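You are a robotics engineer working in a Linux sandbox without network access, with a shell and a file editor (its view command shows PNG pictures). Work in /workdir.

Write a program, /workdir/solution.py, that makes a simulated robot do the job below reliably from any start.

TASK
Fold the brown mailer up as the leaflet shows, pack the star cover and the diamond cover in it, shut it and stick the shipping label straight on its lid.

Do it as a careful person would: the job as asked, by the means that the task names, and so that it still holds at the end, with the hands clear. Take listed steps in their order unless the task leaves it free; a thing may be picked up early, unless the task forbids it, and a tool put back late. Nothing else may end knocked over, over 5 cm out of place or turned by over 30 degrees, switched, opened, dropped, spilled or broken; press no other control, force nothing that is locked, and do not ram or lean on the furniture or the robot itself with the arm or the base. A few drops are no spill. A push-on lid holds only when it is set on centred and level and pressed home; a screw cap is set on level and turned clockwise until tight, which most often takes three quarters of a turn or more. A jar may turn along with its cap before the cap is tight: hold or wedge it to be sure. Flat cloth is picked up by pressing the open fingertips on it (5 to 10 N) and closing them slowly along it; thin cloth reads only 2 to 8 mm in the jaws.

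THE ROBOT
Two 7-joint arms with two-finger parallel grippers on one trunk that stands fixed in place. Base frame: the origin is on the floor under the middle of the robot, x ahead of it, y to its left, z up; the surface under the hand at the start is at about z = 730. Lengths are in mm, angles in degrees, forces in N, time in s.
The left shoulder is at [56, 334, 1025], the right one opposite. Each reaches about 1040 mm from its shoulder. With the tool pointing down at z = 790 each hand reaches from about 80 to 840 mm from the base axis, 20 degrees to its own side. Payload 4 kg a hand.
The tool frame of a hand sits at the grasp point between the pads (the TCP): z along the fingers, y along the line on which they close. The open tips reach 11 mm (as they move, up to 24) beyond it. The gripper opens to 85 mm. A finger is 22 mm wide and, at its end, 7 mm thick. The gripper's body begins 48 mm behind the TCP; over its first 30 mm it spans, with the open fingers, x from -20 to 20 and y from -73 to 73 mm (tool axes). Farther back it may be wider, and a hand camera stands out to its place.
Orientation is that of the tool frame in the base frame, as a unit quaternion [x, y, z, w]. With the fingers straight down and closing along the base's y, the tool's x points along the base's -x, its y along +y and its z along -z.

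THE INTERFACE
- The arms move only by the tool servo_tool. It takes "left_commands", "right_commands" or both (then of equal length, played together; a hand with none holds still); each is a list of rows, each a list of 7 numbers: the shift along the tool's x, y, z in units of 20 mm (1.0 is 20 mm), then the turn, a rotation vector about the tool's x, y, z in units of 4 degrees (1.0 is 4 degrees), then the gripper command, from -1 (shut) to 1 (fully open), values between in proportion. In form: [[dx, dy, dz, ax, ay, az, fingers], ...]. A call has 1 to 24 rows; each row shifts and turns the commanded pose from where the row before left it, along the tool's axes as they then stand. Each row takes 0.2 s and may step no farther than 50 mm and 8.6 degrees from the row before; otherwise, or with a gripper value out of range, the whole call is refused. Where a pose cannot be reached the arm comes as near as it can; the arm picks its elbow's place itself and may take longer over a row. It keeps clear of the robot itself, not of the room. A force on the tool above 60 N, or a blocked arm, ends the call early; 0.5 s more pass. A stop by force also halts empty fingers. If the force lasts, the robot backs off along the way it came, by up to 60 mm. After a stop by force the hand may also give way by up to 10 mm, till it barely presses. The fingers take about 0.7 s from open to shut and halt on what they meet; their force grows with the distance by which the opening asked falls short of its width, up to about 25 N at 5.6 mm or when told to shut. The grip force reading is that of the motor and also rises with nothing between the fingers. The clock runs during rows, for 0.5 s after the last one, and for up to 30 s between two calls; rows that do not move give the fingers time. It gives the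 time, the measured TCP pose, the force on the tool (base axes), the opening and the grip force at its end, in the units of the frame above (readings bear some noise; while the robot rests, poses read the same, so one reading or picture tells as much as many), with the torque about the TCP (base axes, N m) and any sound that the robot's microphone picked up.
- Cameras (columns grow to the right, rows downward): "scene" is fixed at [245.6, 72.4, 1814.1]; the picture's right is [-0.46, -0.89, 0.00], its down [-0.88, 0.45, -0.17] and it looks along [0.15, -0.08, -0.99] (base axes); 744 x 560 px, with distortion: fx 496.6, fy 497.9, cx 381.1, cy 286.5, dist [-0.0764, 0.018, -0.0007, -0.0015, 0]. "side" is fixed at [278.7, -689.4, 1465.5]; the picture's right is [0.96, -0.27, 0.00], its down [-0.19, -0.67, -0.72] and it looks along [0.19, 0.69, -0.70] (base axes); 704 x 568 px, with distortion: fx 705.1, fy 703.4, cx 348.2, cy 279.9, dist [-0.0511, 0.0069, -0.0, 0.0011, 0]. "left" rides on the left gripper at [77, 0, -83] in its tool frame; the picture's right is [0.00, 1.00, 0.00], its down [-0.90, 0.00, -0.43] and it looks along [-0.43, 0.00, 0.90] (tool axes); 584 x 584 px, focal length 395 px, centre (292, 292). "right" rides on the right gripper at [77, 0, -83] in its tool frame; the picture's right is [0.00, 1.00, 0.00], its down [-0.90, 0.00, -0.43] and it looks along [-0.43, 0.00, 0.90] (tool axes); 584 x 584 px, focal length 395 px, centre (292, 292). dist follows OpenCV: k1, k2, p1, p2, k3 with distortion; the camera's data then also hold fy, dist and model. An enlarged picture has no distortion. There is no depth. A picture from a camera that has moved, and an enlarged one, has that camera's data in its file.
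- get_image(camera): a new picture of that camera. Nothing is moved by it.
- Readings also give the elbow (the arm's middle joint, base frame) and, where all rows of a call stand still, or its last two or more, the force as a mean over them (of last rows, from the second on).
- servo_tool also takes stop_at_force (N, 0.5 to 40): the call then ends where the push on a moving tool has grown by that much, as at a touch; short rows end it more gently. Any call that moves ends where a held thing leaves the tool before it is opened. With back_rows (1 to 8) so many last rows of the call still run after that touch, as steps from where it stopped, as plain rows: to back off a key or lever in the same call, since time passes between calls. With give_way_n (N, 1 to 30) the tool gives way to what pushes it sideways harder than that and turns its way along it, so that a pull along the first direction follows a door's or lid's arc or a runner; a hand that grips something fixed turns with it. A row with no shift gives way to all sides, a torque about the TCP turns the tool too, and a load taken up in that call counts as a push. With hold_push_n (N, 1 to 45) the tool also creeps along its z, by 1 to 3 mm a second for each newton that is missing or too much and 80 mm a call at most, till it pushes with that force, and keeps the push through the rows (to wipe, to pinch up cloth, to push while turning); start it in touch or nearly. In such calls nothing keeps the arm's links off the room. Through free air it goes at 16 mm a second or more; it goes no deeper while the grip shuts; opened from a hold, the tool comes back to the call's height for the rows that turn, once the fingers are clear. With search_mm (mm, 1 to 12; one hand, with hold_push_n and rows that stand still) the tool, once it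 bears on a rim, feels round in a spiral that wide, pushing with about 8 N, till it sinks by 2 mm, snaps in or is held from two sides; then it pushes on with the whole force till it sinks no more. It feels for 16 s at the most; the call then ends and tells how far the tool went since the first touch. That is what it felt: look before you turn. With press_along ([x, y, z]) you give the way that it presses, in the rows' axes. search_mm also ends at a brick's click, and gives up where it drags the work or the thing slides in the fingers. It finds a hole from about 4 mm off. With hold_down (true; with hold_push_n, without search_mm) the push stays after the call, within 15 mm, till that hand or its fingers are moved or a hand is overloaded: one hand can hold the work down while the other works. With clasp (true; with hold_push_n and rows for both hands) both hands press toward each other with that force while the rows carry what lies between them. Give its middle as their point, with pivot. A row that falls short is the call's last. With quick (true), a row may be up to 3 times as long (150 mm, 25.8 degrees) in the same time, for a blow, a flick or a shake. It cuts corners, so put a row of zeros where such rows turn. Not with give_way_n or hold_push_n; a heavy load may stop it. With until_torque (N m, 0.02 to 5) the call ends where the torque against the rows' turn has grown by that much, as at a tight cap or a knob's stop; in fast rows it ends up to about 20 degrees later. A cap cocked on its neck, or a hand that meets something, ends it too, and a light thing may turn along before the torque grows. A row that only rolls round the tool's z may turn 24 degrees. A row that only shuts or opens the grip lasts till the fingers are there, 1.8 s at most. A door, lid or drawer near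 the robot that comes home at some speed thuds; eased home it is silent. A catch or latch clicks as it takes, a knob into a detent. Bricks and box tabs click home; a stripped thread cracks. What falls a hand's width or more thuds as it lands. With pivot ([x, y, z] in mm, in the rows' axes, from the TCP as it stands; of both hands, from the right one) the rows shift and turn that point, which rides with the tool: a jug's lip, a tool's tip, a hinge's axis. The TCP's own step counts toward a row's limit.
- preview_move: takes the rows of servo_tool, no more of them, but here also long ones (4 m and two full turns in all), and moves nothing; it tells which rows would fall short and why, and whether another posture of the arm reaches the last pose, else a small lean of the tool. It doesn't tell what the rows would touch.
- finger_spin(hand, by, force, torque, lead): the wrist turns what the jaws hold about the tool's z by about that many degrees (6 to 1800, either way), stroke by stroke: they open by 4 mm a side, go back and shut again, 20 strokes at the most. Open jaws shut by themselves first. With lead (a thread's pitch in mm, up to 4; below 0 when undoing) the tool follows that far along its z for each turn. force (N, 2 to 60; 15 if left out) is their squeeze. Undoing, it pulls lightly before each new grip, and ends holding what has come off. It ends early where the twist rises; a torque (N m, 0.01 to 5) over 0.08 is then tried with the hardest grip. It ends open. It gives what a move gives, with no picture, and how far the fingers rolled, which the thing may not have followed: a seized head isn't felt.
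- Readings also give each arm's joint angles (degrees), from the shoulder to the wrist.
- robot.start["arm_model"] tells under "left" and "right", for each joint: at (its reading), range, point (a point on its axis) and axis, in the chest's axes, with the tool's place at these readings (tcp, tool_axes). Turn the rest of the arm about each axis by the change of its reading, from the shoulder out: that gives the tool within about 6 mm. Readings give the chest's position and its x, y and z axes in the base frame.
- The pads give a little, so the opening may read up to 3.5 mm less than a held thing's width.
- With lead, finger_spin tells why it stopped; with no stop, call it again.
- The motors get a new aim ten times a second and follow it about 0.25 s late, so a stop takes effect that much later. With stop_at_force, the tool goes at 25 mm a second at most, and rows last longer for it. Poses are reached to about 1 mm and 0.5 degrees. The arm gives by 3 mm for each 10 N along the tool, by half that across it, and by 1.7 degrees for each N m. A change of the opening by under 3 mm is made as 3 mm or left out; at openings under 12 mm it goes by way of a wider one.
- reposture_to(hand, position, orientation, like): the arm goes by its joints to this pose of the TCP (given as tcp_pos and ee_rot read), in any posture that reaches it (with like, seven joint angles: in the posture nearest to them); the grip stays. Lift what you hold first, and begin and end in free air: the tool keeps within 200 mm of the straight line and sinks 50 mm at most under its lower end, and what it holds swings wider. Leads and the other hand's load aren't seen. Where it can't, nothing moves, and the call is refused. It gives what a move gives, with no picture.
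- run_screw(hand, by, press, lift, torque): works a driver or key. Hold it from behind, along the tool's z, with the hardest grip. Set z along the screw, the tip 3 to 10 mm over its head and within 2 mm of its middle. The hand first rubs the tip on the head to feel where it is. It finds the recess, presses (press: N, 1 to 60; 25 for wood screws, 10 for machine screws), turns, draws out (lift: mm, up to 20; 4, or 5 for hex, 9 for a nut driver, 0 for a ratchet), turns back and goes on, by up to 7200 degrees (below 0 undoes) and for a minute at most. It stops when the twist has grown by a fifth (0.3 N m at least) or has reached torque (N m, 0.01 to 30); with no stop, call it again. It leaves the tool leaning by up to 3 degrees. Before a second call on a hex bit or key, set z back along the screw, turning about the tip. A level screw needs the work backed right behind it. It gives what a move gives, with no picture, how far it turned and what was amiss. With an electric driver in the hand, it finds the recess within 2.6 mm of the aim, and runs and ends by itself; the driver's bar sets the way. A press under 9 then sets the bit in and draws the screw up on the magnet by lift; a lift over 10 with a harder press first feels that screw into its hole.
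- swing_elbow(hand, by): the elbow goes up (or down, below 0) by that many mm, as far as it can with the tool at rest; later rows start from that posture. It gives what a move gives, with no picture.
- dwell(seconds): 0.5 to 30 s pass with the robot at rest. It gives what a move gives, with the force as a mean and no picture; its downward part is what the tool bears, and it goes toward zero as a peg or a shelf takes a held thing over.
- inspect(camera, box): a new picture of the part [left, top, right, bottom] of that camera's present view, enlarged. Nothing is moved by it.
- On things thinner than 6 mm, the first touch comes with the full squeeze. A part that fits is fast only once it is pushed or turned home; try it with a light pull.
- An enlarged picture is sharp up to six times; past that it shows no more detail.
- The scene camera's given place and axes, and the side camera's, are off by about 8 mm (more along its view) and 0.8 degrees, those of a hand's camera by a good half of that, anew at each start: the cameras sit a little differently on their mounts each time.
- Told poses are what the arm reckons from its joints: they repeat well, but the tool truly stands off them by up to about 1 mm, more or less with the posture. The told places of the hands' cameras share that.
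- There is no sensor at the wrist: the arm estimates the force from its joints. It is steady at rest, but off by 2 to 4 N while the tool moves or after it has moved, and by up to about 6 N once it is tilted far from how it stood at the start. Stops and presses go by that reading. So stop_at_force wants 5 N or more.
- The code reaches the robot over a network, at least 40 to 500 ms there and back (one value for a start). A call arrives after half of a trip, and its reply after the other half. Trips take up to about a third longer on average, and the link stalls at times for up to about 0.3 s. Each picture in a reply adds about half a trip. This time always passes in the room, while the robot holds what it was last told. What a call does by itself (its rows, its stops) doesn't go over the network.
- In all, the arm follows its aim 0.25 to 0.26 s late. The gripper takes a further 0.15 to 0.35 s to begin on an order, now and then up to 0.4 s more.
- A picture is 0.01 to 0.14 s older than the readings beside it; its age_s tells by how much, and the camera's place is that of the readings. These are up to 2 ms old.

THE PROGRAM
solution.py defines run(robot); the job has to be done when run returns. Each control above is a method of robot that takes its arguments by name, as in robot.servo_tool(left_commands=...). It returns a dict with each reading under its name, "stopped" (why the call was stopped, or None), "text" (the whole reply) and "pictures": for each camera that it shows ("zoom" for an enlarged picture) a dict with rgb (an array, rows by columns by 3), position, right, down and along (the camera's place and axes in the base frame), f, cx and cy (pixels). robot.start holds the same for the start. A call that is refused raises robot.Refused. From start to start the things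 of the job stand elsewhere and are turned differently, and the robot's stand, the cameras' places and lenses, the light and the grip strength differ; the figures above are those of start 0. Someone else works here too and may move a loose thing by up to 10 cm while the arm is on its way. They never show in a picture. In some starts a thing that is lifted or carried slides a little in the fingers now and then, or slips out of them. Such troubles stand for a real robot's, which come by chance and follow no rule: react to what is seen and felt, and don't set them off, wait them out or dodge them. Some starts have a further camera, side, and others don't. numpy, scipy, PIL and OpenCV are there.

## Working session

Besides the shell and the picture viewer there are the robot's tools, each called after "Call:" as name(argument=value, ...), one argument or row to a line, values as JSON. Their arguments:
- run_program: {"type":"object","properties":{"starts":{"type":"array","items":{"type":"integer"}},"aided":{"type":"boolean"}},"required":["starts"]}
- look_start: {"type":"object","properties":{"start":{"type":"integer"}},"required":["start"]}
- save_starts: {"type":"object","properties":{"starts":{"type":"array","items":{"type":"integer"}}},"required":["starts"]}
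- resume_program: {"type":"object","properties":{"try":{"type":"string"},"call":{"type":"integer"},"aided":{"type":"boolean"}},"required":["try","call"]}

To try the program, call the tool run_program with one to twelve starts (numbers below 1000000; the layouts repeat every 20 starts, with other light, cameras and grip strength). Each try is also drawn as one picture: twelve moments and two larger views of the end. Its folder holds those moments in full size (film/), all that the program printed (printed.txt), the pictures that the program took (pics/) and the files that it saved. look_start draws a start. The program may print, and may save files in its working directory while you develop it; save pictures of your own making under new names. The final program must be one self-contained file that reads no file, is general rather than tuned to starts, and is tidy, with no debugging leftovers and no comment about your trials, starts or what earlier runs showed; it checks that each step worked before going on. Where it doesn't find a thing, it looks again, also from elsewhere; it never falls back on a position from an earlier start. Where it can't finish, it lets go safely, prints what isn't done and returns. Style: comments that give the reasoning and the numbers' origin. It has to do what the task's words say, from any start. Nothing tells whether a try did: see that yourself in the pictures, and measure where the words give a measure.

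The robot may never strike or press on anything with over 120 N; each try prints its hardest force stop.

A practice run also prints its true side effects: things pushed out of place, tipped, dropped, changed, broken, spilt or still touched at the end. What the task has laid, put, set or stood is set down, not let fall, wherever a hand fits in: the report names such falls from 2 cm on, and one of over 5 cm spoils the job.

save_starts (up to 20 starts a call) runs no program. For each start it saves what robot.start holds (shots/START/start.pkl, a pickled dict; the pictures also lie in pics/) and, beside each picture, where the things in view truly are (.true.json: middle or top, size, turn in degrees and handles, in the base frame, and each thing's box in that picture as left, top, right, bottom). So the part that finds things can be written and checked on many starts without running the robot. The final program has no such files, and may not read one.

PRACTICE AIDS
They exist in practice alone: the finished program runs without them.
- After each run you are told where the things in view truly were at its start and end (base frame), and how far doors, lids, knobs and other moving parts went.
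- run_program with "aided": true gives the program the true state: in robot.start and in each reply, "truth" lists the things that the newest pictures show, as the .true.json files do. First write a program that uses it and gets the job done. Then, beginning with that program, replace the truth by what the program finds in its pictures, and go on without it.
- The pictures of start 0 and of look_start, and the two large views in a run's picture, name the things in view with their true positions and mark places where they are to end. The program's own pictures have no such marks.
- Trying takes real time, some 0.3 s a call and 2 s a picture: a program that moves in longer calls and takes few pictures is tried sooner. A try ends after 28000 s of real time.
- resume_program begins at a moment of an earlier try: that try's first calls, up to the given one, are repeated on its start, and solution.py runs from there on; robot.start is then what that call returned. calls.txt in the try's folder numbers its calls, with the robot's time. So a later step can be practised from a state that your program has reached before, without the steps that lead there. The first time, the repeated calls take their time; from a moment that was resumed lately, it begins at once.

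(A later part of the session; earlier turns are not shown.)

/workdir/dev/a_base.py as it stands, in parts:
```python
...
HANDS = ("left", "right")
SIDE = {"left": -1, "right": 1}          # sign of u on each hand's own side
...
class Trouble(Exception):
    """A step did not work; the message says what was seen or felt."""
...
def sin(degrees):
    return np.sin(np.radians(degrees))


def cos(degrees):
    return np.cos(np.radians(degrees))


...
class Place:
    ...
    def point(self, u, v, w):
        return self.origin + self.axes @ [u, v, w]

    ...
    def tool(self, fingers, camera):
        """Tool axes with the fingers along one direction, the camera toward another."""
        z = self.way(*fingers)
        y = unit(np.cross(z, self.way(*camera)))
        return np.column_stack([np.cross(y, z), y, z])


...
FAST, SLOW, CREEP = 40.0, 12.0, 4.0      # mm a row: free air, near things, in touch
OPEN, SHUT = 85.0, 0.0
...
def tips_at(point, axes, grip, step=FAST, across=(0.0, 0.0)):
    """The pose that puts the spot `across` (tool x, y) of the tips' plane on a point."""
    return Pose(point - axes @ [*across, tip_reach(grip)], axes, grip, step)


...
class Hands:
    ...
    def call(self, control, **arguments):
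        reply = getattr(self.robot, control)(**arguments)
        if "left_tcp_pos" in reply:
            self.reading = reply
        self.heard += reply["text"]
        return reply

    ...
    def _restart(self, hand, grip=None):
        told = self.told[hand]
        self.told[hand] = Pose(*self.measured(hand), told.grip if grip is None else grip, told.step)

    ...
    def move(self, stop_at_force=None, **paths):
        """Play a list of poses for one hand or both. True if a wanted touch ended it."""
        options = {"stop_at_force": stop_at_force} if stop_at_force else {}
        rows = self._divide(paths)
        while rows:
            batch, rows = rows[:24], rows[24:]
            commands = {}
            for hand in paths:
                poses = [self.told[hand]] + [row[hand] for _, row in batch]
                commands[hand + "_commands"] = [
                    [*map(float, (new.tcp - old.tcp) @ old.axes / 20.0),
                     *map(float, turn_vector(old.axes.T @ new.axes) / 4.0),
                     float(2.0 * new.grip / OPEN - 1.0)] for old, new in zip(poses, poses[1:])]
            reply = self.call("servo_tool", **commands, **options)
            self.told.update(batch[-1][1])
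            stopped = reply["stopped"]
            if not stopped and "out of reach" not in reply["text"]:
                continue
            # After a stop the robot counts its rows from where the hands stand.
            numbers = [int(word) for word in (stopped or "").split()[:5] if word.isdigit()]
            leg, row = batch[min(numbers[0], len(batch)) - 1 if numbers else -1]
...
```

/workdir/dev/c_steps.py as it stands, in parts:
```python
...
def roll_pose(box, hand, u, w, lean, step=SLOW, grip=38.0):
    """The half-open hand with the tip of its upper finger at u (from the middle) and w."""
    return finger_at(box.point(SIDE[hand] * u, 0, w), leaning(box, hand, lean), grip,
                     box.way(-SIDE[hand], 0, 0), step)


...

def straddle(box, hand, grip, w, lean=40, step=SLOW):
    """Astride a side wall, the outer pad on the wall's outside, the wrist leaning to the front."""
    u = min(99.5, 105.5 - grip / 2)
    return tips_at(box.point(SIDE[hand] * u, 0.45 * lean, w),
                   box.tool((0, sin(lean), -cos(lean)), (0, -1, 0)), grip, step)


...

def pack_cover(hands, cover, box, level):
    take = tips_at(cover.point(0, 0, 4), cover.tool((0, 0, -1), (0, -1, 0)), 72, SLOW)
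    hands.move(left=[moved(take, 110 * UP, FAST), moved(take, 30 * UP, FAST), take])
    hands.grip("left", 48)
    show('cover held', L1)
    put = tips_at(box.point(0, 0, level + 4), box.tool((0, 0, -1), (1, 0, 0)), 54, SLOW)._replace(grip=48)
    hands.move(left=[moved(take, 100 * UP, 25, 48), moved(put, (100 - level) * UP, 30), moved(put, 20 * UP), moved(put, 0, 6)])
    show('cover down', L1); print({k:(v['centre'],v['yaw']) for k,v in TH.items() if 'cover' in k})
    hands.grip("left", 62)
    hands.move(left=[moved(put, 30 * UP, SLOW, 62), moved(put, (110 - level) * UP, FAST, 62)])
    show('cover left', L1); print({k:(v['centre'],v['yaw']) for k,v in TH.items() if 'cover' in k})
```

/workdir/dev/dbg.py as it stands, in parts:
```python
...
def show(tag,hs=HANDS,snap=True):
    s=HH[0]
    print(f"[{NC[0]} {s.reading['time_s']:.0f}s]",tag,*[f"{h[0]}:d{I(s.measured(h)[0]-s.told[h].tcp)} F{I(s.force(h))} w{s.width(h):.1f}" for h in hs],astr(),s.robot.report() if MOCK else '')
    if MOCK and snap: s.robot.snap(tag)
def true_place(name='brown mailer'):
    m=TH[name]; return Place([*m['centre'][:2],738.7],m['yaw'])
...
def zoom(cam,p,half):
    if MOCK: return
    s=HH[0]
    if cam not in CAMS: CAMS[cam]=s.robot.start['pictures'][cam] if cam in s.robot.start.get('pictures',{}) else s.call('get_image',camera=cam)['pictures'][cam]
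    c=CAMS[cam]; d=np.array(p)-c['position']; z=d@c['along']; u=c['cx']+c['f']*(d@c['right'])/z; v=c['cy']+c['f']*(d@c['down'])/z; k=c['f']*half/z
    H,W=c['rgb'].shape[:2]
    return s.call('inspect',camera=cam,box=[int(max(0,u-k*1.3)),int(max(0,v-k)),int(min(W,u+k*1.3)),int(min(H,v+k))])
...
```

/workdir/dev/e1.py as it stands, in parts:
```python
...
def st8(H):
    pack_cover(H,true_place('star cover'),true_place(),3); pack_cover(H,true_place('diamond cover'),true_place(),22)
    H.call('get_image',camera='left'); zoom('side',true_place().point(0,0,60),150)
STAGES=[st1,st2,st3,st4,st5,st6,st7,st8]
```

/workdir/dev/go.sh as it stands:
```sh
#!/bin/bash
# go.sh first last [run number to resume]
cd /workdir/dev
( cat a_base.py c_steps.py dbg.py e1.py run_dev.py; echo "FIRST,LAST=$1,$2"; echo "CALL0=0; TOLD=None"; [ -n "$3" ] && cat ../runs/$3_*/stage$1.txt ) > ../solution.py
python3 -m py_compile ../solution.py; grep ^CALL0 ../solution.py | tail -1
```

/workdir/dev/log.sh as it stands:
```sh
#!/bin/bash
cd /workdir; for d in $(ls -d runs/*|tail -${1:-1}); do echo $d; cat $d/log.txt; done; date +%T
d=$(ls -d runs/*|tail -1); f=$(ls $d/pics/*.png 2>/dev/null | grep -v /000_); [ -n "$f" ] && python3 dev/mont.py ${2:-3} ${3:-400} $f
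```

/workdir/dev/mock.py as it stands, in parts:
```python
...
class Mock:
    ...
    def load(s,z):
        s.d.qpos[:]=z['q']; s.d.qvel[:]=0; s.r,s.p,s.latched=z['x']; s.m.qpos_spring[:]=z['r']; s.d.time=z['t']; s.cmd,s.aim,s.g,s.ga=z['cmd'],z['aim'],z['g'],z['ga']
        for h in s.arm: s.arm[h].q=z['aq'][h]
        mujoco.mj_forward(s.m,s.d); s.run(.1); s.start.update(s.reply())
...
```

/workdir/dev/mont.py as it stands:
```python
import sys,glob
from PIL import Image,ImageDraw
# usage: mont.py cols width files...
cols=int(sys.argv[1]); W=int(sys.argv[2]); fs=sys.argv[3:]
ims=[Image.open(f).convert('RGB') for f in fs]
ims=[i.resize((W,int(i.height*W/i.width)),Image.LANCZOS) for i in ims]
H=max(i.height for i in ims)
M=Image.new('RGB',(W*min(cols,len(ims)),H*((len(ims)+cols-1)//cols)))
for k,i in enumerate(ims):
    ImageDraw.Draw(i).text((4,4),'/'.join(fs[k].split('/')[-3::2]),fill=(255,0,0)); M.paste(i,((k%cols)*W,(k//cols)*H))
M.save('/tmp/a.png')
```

```bash
/workdir/dev/log.sh
```

```text
runs/028_start3
  stopped: row 11 (right hand): the held thing left the tool; the commanded pose is now th
[52 155s] rolled l:d1,2,4 F0,-1,0 w3.1 r:d1,-1,4 F0,-3,14 w27.5 lbe=90 lfe=90 low=6 rbe=90 rfe=90 riw=87 row=89 rwt=74 bw~=92 fw~=91 M=[490,-17,740]-90t0 
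[53 159s] palm l:d1,2,4 F1,-1,-1 w3.1 r:d1,1,26 F-8,-9,57 w27.9 riw=89 rwt=70 
[54 161s] closing l:d1,2,4 F-1,0,0 w3.1 r:d-1,2,8 F-3,0,20 w17.7 riw=98 rwt=73 M=[489,-17,740]-90t0 
[55 163s] squeezed l:d0,2,4 F-2,2,-1 w3.1 r:d-1,-1,8 F-4,-3,22 w11.2 riw=108 rwt=70 fw~=93 M=[489,-16,741]-90t0 
[56 165s] opened l:d1,2,4 F-1,-1,-1 w3.1 r:d-1,-2,9 F0,1,2 w15.6 M=[489,-17,741]-90t0 
  ! 57 heard: click, click
[57 166s] pressed l:d1,2,4 F-1,0,-2 w3.1 r:d-1,0,18 F-6,-7,43 w15.6 riw=86 rwt=94 fw~=91 M=[489,-17,740]-90t0 
[58 168s] eased l:d1,2,4 F-1,-2,-3 w3.1 r:d0,0,-1 F2,0,0 w15.6 M=[489,-17,741]-90t0 
--- stage 6 ends at call 58
[63 178s] under l:d-1,2,3 F-2,0,1 w0.0 r:d0,0,0 F0,2,0 w9.5 bw=91 fw=91 riw=88 M=[489,-21,774]-91t19 
[64 179s] ramp l:d0,2,3 F-2,0,-2 w0.0 r:d1,0,3 F3,-2,8 w9.5 liw=6 low=45 lwt=7 M=[491,-14,742]-91t1 
[65 183s] turned l:d0,2,3 F-2,-1,0 w37.7 r:d1,1,2 F1,0,6 w9.5 low=71 lwt=5 M=[491,-13,742]-91t1 
[66 184s] roll 105 95 l:d0,2,3 F-4,1,-1 w38.1 r:d1,1,2 F1,0,6 w9.5 low=88 fw~=93 M=[491,-13,741]-91t0 
[67 186s] roll 84 90 l:d0,2,4 F-3,2,0 w38.1 r:d1,1,2 F3,0,5 w9.5 liw=13 low=90 lwt=22 
[68 190s] rolled l:d1,1,4 F-3,-3,1 w25.8 r:d1,1,2 F2,1,6 w9.5 liw=63 lwt=98 
[69 194s] palm l:d1,1,18 F-5,0,33 w28.6 r:d1,1,2 F4,2,7 w9.5 liw=72 lwt=90 M=[491,-13,740]-91t0 
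[70 195s] closing l:d1,-3,8 F-1,-5,8 w22.4 r:d1,1,2 F3,2,6 w9.5 liw=83 lwt=84 
[71 196s] squeezed l:d1,0,9 F-2,-5,11 w15.3 r:d1,1,2 F2,2,6 w9.5 liw=102 lwt=72 M=[491,-13,741]-91t0 
[72 198s] opened l:d0,2,9 F-2,-2,-1 w16.0 r:d0,1,2 F2,1,7 w9.5 lwt=78 M=[490,-13,741]-91t0 
  ! 73 heard: click, click
[73 200s] pressed l:d1,1,18 F-8,-2,30 w16.0 r:d0,1,2 F3,2,5 w9.5 liw=86 lwt=95 M=[490,-13,740]-91t0 
[74 201s] eased l:d1,2,3 F-1,-3,-2 w16.0 r:d0,1,2 F2,1,6 w9.5 M=[490,-13,741]-91t0 
[76 206s] free l=-25 M=[490,-13,740]-91t0 
--- stage 7 ends at call 76
[78 212s] cover held l:d-1,2,4 F-1,-2,1 w54.1 rwt=92 fw~=91 
[80 218s] cover down l:d2,1,11 F-2,0,11 w54.1 bw=88 M=[491,-14,740]-91t0 
{'star cover': ([492.0, -11.0, 764.0], -1.0), 'diamond cover': ([477.0, 350.0, 748.0], -90.0)}
[82 223s] cover left l:d2,2,4 F-2,0,-2 w61.9 M=[494,-14,740]-90t0 
{'star cover': ([494.0, -11.0, 751.0], 0.0), 'diamond cover': ([477.0, 350.0, 748.0], -90.0)}
[84 229s] cover held l:d-2,2,3 F-2,-1,0 w54.1 bw~=90 fw~=89 
[86 235s] cover down l:d2,3,4 F-4,0,-1 w54.1  
{'star cover': ([494.0, -11.0, 751.0], 0.0), 'diamond cover': ([495.0, -10.0, 776.0], 0.0)}
[88 238s] cover left l:d1,2,5 F-4,0,0 w62.6  
{'star cover': ([494.0, -11.0, 751.0], 0.0), 'diamond cover': ([495.0, -10.0, 770.0], 0.0)}
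--- stage 8 ends at call 91
17:24:26
```

View /tmp/a.png

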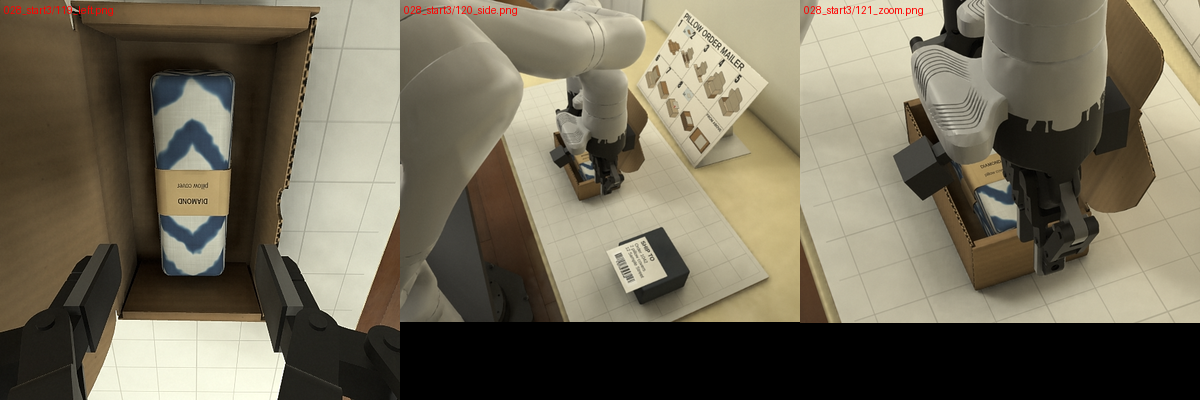

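```bash
cd /workdir/dev
python3 - <<'E'
s=open('a_base.py').read()
s=s.replace('''            for hand in paths:
                self._restart(hand, row[hand].grip)
            if stopped and "left the tool" in stopped:
                # Card that springs off a finger reads like a lost load: go on.
                paths = {hand: path[min(leg, len(path) - 1):] for hand, path in paths.items()}
''','''            paths = {hand: paths.get(hand, [self.told[hand]]) for hand in HANDS}
            for hand in HANDS:
                self._restart(hand, row.get(hand, self.told[hand]).grip)
            if stopped and "left the tool" in stopped:
                # Card that springs off a finger reads like a lost load: go on.
                paths = {hand: path[min(leg, len(path) - 1):] for hand, path in paths.items()}
''')
open('a_base.py','w').write(s)
s=open('c_steps.py').read()
a=s.index('def straddle'); b=s.index('def pack_cover')
s=s[:a]+'''def straddle(box, hand, grip, w, lean=40, step=SLOW, u=None):
    """Astride a side wall, the outer pad on the wall's outside, the wrist leaning to the front."""
    u = u or min(99.5, 105.5 - grip / 2)
    return tips_at(box.point(SIDE[hand] * u, 0.45 * lean, w),
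                   box.tool((0, sin(lean), -cos(lean)), (0, -1, 0)), grip, step)


def roll_side(hands, box, hand):
    hands.move(**{hand: [roll_pose(box, hand, 70, 76, 30, SLOW, 42), roll_pose(box, hand, 64, 60, 12, SLOW, 42),
                         *[straddle(box, hand, grip, w, lean, 6) for grip, w, lean in (
                             (42, 51, 6), (37, 49, 12), (32, 46, 18), (27, 44, 24), (22, 41, 30), (22, 32, 40), (17, 28, 40), (13, 26, 40))]]})
    show('rolled')
    hands.move(**{hand: [straddle(box, hand, 13, 24, u=106, step=3)]})
    show('foot')
    hands.move(**{hand: [straddle(box, hand, 13, 1, u=106, step=CREEP)]})
    show('pressed')
    hands.move(**{hand: [straddle(box, hand, 13, 30)]})
    show('eased')


'''+s[b:]
s=s.replace("cover.point(0, 0, 4)","cover.point(0, 0, 8)").replace("level + 4)","level + 9)")
open('c_steps.py','w').write(s)
s=open('e1.py').read()
s=s.replace("H.call('get_image',camera='left'); zoom('side',true_place().point(0,0,60),150)","")
open('e1.py','w').write(s)
E
./go.sh 5 8 022
```

```text
CALL0=50
```

Call:
resume_program(
  try="022_start3",
  call=50,
  aided=true,
)

```text
start 3: the program ran to its end; ended at 193 s after 21 calls; force stops 0; side effects: po box right inner is still touched; po box left roll is still touched; po box left inner is still touched; picture: runs/029_start3/film.png
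truly, at the start (base frame, mm): brown mailer middle [447.0, -30.0, 740.0], turned -90.0 degrees; star cover middle [477.0, 260.0, 748.0], turned -90.0 degrees; brown mailer inside top [451.0, -30.0, 742.0], turned -90.0 degrees; diamond cover middle [477.0, 350.0, 748.0], turned -90.0 degrees; shipping label middle [471.0, -365.0, 814.0], turned -90.0 degrees; brown mailer right back ear middle [535.0, -155.0, 740.0], turned to 0.0 degrees (shut 90.0, open 0.0); brown mailer left inner wall middle [447.0, 174.0, 740.0], turned to 0.0 degrees (shut 90.0, open 0.0); brown mailer left wall top middle [447.0, 140.0, 740.0], turned to 0.0 degrees (shut 90.0, open 0.0); brown mailer right outer wall middle [447.0, -165.0, 740.0], turned to -0.0 degrees (shut 90.0, open 0.0); brown mailer left back ear middle [535.0, 95.0, 740.0], turned to 0.0 degrees (shut 90.0, open 0.0); brown mailer right lid wing middle [624.0, -145.0, 740.0], turned to 0.0 degrees (shut 90.0, open 0.0); brown mailer left outer wall middle [447.0, 105.0, 740.0], turned to -0.0 degrees (shut 90.0, open 0.0); brown mailer right wall top middle [447.0, -200.0, 740.0], turned to 0.0 degrees (shut 90.0, open 0.0); brown mailer back wall middle [536.0, -30.0, 740.0], turned to -0.0 degrees (shut 90.0, open 0.0); white work board middle [532.0, -30.0, 734.0], turned -90.0 degrees; brown mailer right inner wall middle [447.0, -234.0, 740.0], turned to 0.0 degrees (shut 90.0, open 0.0)
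truly, at the end (base frame, mm): brown mailer middle [452.0, -112.0, 877.0], turned -93.0 degrees; star cover middle [477.0, 260.0, 748.0], turned -90.0 degrees; brown mailer inside top [456.0, -112.0, 878.0], turned -93.0 degrees; diamond cover middle [477.0, 350.0, 748.0], turned -90.0 degrees; shipping label middle [472.0, -365.0, 814.0], turned -90.0 degrees; brown mailer left inner wall middle [467.0, -11.0, 884.0], turned to 102.0 degrees (shut 90.0, open 0.0); brown mailer left outer wall middle [467.0, -5.0, 881.0], turned to 89.7 degrees (shut 90.0, open 0.0); brown mailer right wall top middle [467.0, -195.0, 963.0], turned to 56.3 degrees (shut 90.0, open 0.0); brown mailer right outer wall middle [456.0, -205.0, 933.0], turned to 89.2 degrees (shut 90.0, open 0.0); brown mailer left wall top middle [476.0, -1.0, 911.0], turned to 78.3 degrees (shut 90.0, open 0.0); brown mailer right inner wall middle [459.0, -191.0, 934.0], turned to 109.0 degrees (shut 90.0, open 0.0); brown mailer left front ear middle [433.0, -4.0, 893.0], turned to 89.5 degrees (shut 90.0, open 0.0); brown mailer right front ear middle [423.0, -197.0, 943.0], turned to 89.4 degrees (shut 90.0, open 0.0); brown mailer left back ear middle [496.0, -12.0, 871.0], turned to 89.5 degrees (shut 90.0, open 0.0); brown mailer right lid wing middle [557.0, -207.0, 990.0], turned to 0.1 degrees (shut 90.0, open 0.0); brown mailer left lid wing middle [568.0, 16.0, 932.0], turned to 1.3 degrees (shut 90.0, open 0.0)
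truly, parts that move: brown mailer right back ear turns from 90 (shut) to 0 (open) degrees: 0 at the start, 0 to 90 on the way, 89.5 at the end; brown mailer left inner wall turns from 90 (shut) to 0 (open) degrees: 0 at the start, 0 to 103.8 on the way, 102 at the end; brown mailer left wall top turns from 90 (shut) to 0 (open) degrees: 0 at the start, 0 to 97.1 on the way, 78.3 at the end; brown mailer right outer wall turns from 90 (shut) to 0 (open) degrees: -0 at the start, -0 to 90.4 on the way, 89.2 at the end; brown mailer left back ear turns from 90 (shut) to 0 (open) degrees: 0 at the start, 0 to 90.4 on the way, 89.5 at the end; brown mailer right lid wing turns from 90 (shut) to 0 (open) degrees: 0 at the start, 0 to 0.1 on the way, 0.1 at the end; brown mailer left outer wall turns from 90 (shut) to 0 (open) degrees: -0 at the start, -0 to 90.4 on the way, 89.7 at the end; brown mailer right wall top turns from 90 (shut) to 0 (open) degrees: 0 at the start, 0 to 69.8 on the way, 56.3 at the end
```

```bash
/workdir/dev/log.sh
```

```text
runs/029_start3
  stopped: row 12 (right hand): the held thing left the tool; the commanded pose is now th
[52 156s] rolled l:d1,1,4 F0,1,5 w3.1 r:d0,0,0 F1,1,3 w13.3 lbe=90 lfe=90 low=6 rbe=90 rfe=90 riw=107 row=90 rwt=69 bw~=92 fw~=91 M=[490,-18,740]-90t0 
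[53 157s] foot l:d1,0,3 F-2,0,7 w3.1 r:d0,2,1 F1,4,3 w13.3 riw=110 M=[489,-19,740]-90t0 
[54 158s] pressed l:d1,-1,3 F0,-1,4 w3.1 r:d-1,2,17 F-6,-2,40 w12.9 M=[489,-20,740]-90t0 
[55 160s] eased l:d1,0,3 F-3,0,4 w3.1 r:d0,-1,-1 F-1,-2,-1 w13.3 riw=108 rwt=67 M=[490,-20,743]-90t1 
--- stage 6 ends at call 55
[60 170s] under l:d0,-1,-1 F-4,-1,0 w0.0 r:d0,0,0 F0,3,0 w9.2 bw=91 fw=91 riw=113 M=[493,-24,778]-91t19 
[61 172s] ramp l:d0,0,0 F-2,1,0 w0.0 r:d0,0,0 F1,-1,1 w9.2 lbe=87 liw=5 low=45 lwt=6 M=[492,-15,744]-91t1 
[62 176s] turned l:d0,1,0 F-2,0,-2 w37.7 r:d0,0,0 F0,0,1 w9.2 lbe=89 low=72 M=[492,-16,744]-91t1 
[63 177s] roll 105 95 l:d0,0,0 F-3,2,-2 w38.1 r:d0,0,0 F0,0,1 w9.2 low=90 fw~=93 M=[492,-16,743]-91t0 
[64 178s] roll 84 90 l:d1,1,0 F-2,3,-1 w38.4 r:d0,-2,-1 F0,-2,2 w9.2 liw=12 lwt=24 bw~=90 fw~=91 M=[492,-18,741]-91t0 
[65 183s] rolled l:d-2,-3,9 F-8,-2,22 w21.1 r:d1,-1,-1 F5,-1,3 w9.2 liw=64 lwt=97 M=[495,-17,741]-92t0 
[66 184s] foot l:d-2,-9,11 F-7,-8,25 w21.1 r:d0,-1,0 F4,-1,3 w9.2 riw=115 rwt=65 M=[495,-17,741]-92t1 
[67 186s] pressed l:d0,-9,27 F-11,-7,55 w23.1 r:d0,0,-1 F5,-1,3 w9.2 liw=66 bw~=93 M=[495,-16,741]-92t0 
[68 187s] eased l:d-1,-1,0 F-2,0,1 w20.1 r:d0,0,-1 F3,1,3 w9.2 liw=82 lwt=84 riw=117 rwt=63 M=[495,-16,742]-92t0 
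  stopped: row 6 (left hand): the held thing left the tool; the commanded pose is now the 
  stopped: row 4 (left hand): the arm was blocked (hand on something outside); the command
  ! 71 stops so far: 1
TROUBLE stopped in row 4 (left hand): the arm was blocked (hand on something outside); the commanded pose is
[71 193s] error l:d0,0,0 F-3,-5,1 w12.2 r:d0,0,0 F2,2,-1 w26.9 liw=102 lwt=78 riw=109 rwt=56 M=[451,-114,877]-93t22 
17:27:12
```

```bash
cd /workdir; tail -22 runs/022_*/log.txt; ls runs/029_start3 runs/029_start3/film
```

```text
[41 136s] ears down 12 l:d-1,0,9 F-7,-2,16 w3.1 bw=86 fw=85 
[42 137s] ears down 18 l:d-2,0,8 F-10,0,15 w2.7 bw=92 fw=91 
[43 138s] ears down 24 l:d-2,0,13 F-11,2,27 w2.7  
[44 139s] ears down 13 l:d-1,0,2 F-2,-1,1 w2.7 M=[487,-19,741]-91t0 
--- stage 4 ends at call 44
[46 142s] under l:d0,1,2 F-2,0,0 w3.1 r:d-1,0,0 F-1,1,0 w0.0 low=18 M=[487,-13,773]-91t18 
[47 144s] ramp l:d1,1,3 F-3,0,3 w3.1 r:d-1,0,0 F-2,1,1 w0.0 low=6 riw=6 row=44 rwt=6 M=[488,-19,742]-91t1 
[48 148s] turned l:d1,2,3 F0,0,2 w2.7 r:d0,0,1 F0,1,1 w37.7 rbe=89 riw=4 row=71 bw~=92 fw~=93 M=[487,-18,741]-91t0 
[49 149s] roll 105 95 l:d1,1,3 F0,0,2 w2.7 r:d-1,0,1 F-2,2,0 w38.1 rfe=90 row=88 
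[50 150s] roll 84 90 l:d1,2,3 F0,-1,3 w2.7 r:d0,0,0 F-2,0,3 w38.1 riw=12 row=90 rwt=25 M=[488,-17,741]-91t0 
--- stage 5 ends at call 50
[51 151s] roll 70 76 r:d0,-1,1 F-1,1,2 w42.2 rwt=60 M=[488,-17,740]-91t0 
[52 152s] roll 64 60 r:d0,0,4 F-1,0,9 w43.5 riw=29 rwt=66 
[53 154s] g42 w50 r:d0,0,3 F2,-1,6 w43.5 riw=48 
  stopped: row 3 (right hand): the held thing left the tool; the commanded pose is now the
[55 157s] g32 w44 r:d0,1,2 F1,0,5 w32.0 riw=66 
  stopped: row 3 (right hand): the held thing left the tool; the commanded pose is now the
[57 159s] g22 w38 r:d0,0,1 F0,0,4 w22.8 riw=82 rwt=71 M=[488,-18,741]-91t0 
[58 161s] g22 w18 r:d0,0,1 F1,0,2 w22.8 riw=89 rwt=75 
[59 167s] g0.0 w18 r:d-1,0,0 F0,1,0 w9.2 lbe=91 lfe=91 riw=111 rwt=69 M=[487,-17,741]-91t0 
[60 168s] squeezed l:d0,1,4 F0,-2,0 w2.7 r:d-1,0,0 F0,1,0 w9.2 M=[487,-17,740]-91t0 
--- stage 6 ends at call 63
runs/029_start3:
calls.txt
film
film.png
log.txt
printed.txt
solution.py
stage6.txt

runs/029_start3/film:
00_149s.png
01_149s.png
02_157s.png
03_157s.png
04_167s.png
05_167s.png
06_177s.png
07_177s.png
08_187s.png
09_187s.png
10_193s.png
11_193s.png
```

```bash
cd /workdir/dev
python3 - <<'E'
s=open('c_steps.py').read()
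a=s.index('def straddle'); b=s.index('def pack_cover')
s=s[:a]+'''def straddle(box, hand, grip, w, lean=35, step=SLOW):
    """Astride a side wall, the outer pad on the wall's outside, the wrist leaning to the front."""
    u = min(100.0, 105.5 - grip / 2)
    return tips_at(box.point(SIDE[hand] * u, 0.45 * lean, w),
                   box.tool((0, sin(lean), -cos(lean)), (0, -1, 0)), grip, step)


def roll_side(hands, box, hand):
    hands.heard = ""
    hands.move(**{hand: [roll_pose(box, hand, 70, 76, 30, SLOW, 42), roll_pose(box, hand, 64, 60, 12, SLOW, 42),
                         *[straddle(box, hand, grip, w, lean, 6) for grip, w, lean in (
                             (42, 51, 6), (37, 49, 12), (32, 46, 18), (27, 44, 24), (23, 42, 30), (27, 34, 35), (32, 25, 35))]]})
    show('rolled')
    for grip in (9.5, SHUT, 9.0, SHUT):
        hands.move(**{hand: [straddle(box, hand, opening, 25) for opening in (26, 20, 15, grip, grip, grip)]})
        show('closed')
        if grip == SHUT:
            hands.move(**{hand: [straddle(box, hand, SHUT, 3, step=CREEP), *[straddle(box, hand, 13, w) for w in (2, 1, 0, -1)]]})
            show('opened')
            grip = 13
        hands.move(**{hand: [straddle(box, hand, grip, -5, step=CREEP)]})
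        show('pressed')
        if "click" in hands.heard:
            break
        hands.move(**{hand: [straddle(box, hand, 20, 25)]})
    else:
        raise Trouble("no click")
    hands.move(**{hand: [straddle(box, hand, 16, w) for w in (-4, -3, -4, -5)]})
    show('seated')
    hands.move(**{hand: [straddle(box, hand, 16, 30)]})
    show('eased')


'''+s[b:]
open('c_steps.py','w').write(s)
E
./go.sh 5 8 022
```

```text
CALL0=50
```

Call:
resume_program(
  try="022_start3",
  call=50,
  aided=true,
)

```text
start 3: the program ran to its end; ended at 239 s after 41 calls; force stops 0; side effects: none; picture: runs/030_start3/film.png
truly, at the start (base frame, mm): brown mailer middle [447.0, -30.0, 740.0], turned -90.0 degrees; star cover middle [477.0, 260.0, 748.0], turned -90.0 degrees; brown mailer inside top [451.0, -30.0, 742.0], turned -90.0 degrees; diamond cover middle [477.0, 350.0, 748.0], turned -90.0 degrees; shipping label middle [471.0, -365.0, 814.0], turned -90.0 degrees; brown mailer right back ear middle [535.0, -155.0, 740.0], turned to 0.0 degrees (shut 90.0, open 0.0); brown mailer left inner wall middle [447.0, 174.0, 740.0], turned to 0.0 degrees (shut 90.0, open 0.0); brown mailer left wall top middle [447.0, 140.0, 740.0], turned to 0.0 degrees (shut 90.0, open 0.0); brown mailer right outer wall middle [447.0, -165.0, 740.0], turned to -0.0 degrees (shut 90.0, open 0.0); brown mailer left back ear middle [535.0, 95.0, 740.0], turned to 0.0 degrees (shut 90.0, open 0.0); brown mailer right lid wing middle [624.0, -145.0, 740.0], turned to 0.0 degrees (shut 90.0, open 0.0); brown mailer left outer wall middle [447.0, 105.0, 740.0], turned to -0.0 degrees (shut 90.0, open 0.0); brown mailer right wall top middle [447.0, -200.0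, 740.0], turned to 0.0 degrees (shut 90.0, open 0.0); brown mailer back wall middle [536.0, -30.0, 740.0], turned to -0.0 degrees (shut 90.0, open 0.0); white work board middle [532.0, -30.0, 734.0], turned -90.0 degrees; brown mailer right inner wall middle [447.0, -234.0, 740.0], turned to 0.0 degrees (shut 90.0, open 0.0)
truly, at the end (base frame, mm): brown mailer middle [494.0, -14.0, 740.0], turned -91.0 degrees; star cover middle [493.0, -13.0, 751.0], turned -1.0 degrees; brown mailer inside top [498.0, -14.0, 742.0], turned -91.0 degrees; diamond cover middle [494.0, -12.0, 770.0], turned -1.0 degrees; shipping label middle [472.0, -365.0, 814.0], turned -90.0 degrees; brown mailer lid middle [577.0, -16.0, 854.0], turned to -25.3 degrees (shut 90.0, open 0.0); brown mailer front wall middle [436.0, -13.0, 772.0], turned to 89.9 degrees (shut 90.0, open 0.0); brown mailer back wall middle [552.0, -15.0, 772.0], turned to 89.0 degrees (shut 90.0, open 0.0); brown mailer left wall top middle [496.0, 86.0, 803.0], turned to 93.0 degrees (shut 90.0, open 0.0); brown mailer right wall top middle [492.0, -114.0, 804.0], turned to 90.1 degrees (shut 90.0, open 0.0); brown mailer tuck flap middle [614.0, -16.0, 929.0], turned to -0.0 degrees (shut 90.0, open 0.0); brown mailer left inner wall middle [496.0, 82.0, 772.0], turned to 86.4 degrees (shut 90.0, open 0.0); brown mailer left lid wing middle [579.0, 99.0, 854.0], turned to 1.3 degrees (shut 90.0, open 0.0); brown mailer right inner wall middle [492.0, -111.0, 772.0], turned to 89.2 degrees (shut 90.0, open 0.0); brown mailer right lid wing middle [575.0, -131.0, 854.0], turned to 0.1 degrees (shut 90.0, open 0.0); brown mailer left outer wall middle [496.0, 89.0, 772.0], turned to 89.6 degrees (shut 90.0,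 open 0.0)
truly, parts that move: brown mailer right back ear turns from 90 (shut) to 0 (open) degrees: 0 at the start, 0 to 90.1 on the way, 89.5 at the end; brown mailer left inner wall turns from 90 (shut) to 0 (open) degrees: 0 at the start, 0 to 109.8 on the way, 86.4 at the end; brown mailer left wall top turns from 90 (shut) to 0 (open) degrees: 0 at the start, 0 to 98.5 on the way, 93 at the end; brown mailer right outer wall turns from 90 (shut) to 0 (open) degrees: -0 at the start, -0 to 90.5 on the way, 89.6 at the end; brown mailer left back ear turns from 90 (shut) to 0 (open) degrees: 0 at the start, 0 to 90.2 on the way, 89.5 at the end; brown mailer right lid wing turns from 90 (shut) to 0 (open) degrees: 0 at the start, 0 to 0.1 on the way, 0.1 at the end; brown mailer left outer wall turns from 90 (shut) to 0 (open) degrees: -0 at the start, -0 to 90.4 on the way, 89.6 at the end; brown mailer right wall top turns from 90 (shut) to 0 (open) degrees: 0 at the start, 0 to 92.5 on the way, 90.1 at the end
```

```bash
/workdir/dev/log.sh
```

```text
runs/030_start3
[51 154s] rolled l:d1,2,4 F0,0,4 w3.1 r:d-1,-1,2 F3,-1,6 w32.3 lbe=90 lfe=90 low=6 rbe=90 rfe=90 riw=91 row=89 rwt=64 bw~=92 fw~=92 M=[490,-17,740]-90t0 
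[52 156s] closed l:d1,2,3 F-1,0,4 w3.1 r:d-1,0,0 F2,1,1 w9.9 riw=115 M=[490,-17,741]-90t0 
[53 158s] pressed l:d1,2,3 F0,-2,3 w3.1 r:d0,0,19 F-6,-8,43 w10.5 riw=110 rwt=69 M=[490,-17,740]-90t0 
[55 161s] closed l:d1,1,3 F0,-1,5 w3.1 r:d-1,-1,-1 F2,-2,-1 w9.2 riw=120 rwt=60 M=[489,-18,741]-90t0 
  ! 56 heard: click, click
[56 164s] opened l:d1,2,3 F0,0,3 w3.1 r:d-2,1,13 F-7,-4,29 w13.6 riw=91 rwt=90 M=[489,-17,740]-90t0 
[57 164s] pressed l:d1,2,3 F0,-1,3 w3.1 r:d-2,1,17 F-10,-6,38 w13.6 riw=89 rwt=92 
[58 166s] seated l:d1,2,3 F0,-1,3 w3.1 r:d-3,0,17 F-9,-8,36 w16.7  
[59 167s] eased l:d1,1,3 F-1,0,5 w3.1 r:d-1,0,0 F0,1,-1 w16.7 M=[489,-18,740]-90t0 
--- stage 6 ends at call 59
[64 178s] under l:d0,1,1 F-2,0,-1 w0.0 r:d-1,0,0 F0,2,1 w9.5 bw=91 fw=91 M=[490,-21,774]-91t19 
[65 179s] ramp l:d0,1,1 F-3,2,-2 w0.0 r:d0,0,3 F2,0,8 w9.5 liw=6 low=44 lwt=6 M=[491,-14,743]-91t1 
[66 183s] turned l:d0,1,1 F-1,1,-1 w37.7 r:d0,0,3 F1,0,6 w9.5 liw=4 low=71 M=[491,-14,742]-91t1 
[67 184s] roll 105 95 l:d0,1,1 F-4,1,-2 w38.1 r:d0,0,3 F1,0,8 w9.5 low=88 
[68 185s] roll 84 90 l:d0,2,1 F-2,3,0 w38.1 r:d0,0,3 F1,0,8 w9.5 liw=13 low=90 lwt=24 M=[491,-15,741]-91t0 
[69 189s] rolled l:d0,1,2 F-1,0,0 w32.0 r:d1,0,3 F2,0,6 w9.5 liw=54 lwt=98 M=[493,-14,741]-92t0 
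[70 191s] closed l:d0,0,2 F-3,-5,4 w13.6 r:d0,1,2 F3,1,6 w9.5 liw=104 lwt=71 M=[493,-13,740]-92t0 
[71 194s] pressed l:d0,1,19 F-7,-2,42 w10.9 r:d0,1,2 F5,2,6 w9.5 liw=109 
[73 197s] closed l:d-1,1,0 F0,0,-1 w9.2 r:d0,0,2 F2,0,8 w9.5 M=[491,-14,741]-91t0 
  ! 74 heard: click, click
[74 200s] opened l:d-3,0,13 F-12,1,28 w13.6 r:d0,0,2 F3,-1,5 w9.5 liw=86 lwt=94 M=[491,-14,740]-91t0 
[75 200s] pressed l:d-3,0,17 F-16,0,38 w13.6 r:d0,0,2 F4,-1,6 w9.5  
[76 202s] seated l:d-3,1,16 F-15,4,38 w16.3 r:d0,0,2 F4,-1,5 w9.5  
[77 203s] eased l:d0,1,0 F-2,1,-4 w16.3 r:d0,0,2 F2,0,6 w9.5 M=[491,-14,741]-91t0 
[79 208s] free l=-25 M=[491,-14,740]-91t0 
--- stage 7 ends at call 79
[81 213s] cover held l:d-1,1,0 F-2,-1,2 w54.1 rwt=90 
[83 220s] cover down l:d1,0,7 F-4,0,10 w54.1 bw=89 
{'star cover': ([492.0, -13.0, 764.0], -1.0), 'diamond cover': ([477.0, 350.0, 748.0], -90.0)}
[85 223s] cover left l:d0,1,0 F0,-2,2 w62.6 M=[494,-14,740]-91t0 
{'star cover': ([493.0, -13.0, 751.0], -1.0), 'diamond cover': ([477.0, 350.0, 748.0], -90.0)}
[87 230s] cover held l:d-1,1,0 F-2,0,3 w54.1 bw~=90 fw~=90 
[89 236s] cover down l:d0,1,-1 F-2,-2,1 w54.1  
{'star cover': ([493.0, -13.0, 751.0], -1.0), 'diamond cover': ([494.0, -12.0, 775.0], -1.0)}
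[91 239s] cover left l:d0,1,0 F-4,-2,1 w62.6  
{'star cover': ([493.0, -13.0, 751.0], -1.0), 'diamond cover': ([494.0, -12.0, 770.0], -1.0)}
--- stage 8 ends at call 91
17:42:12
```

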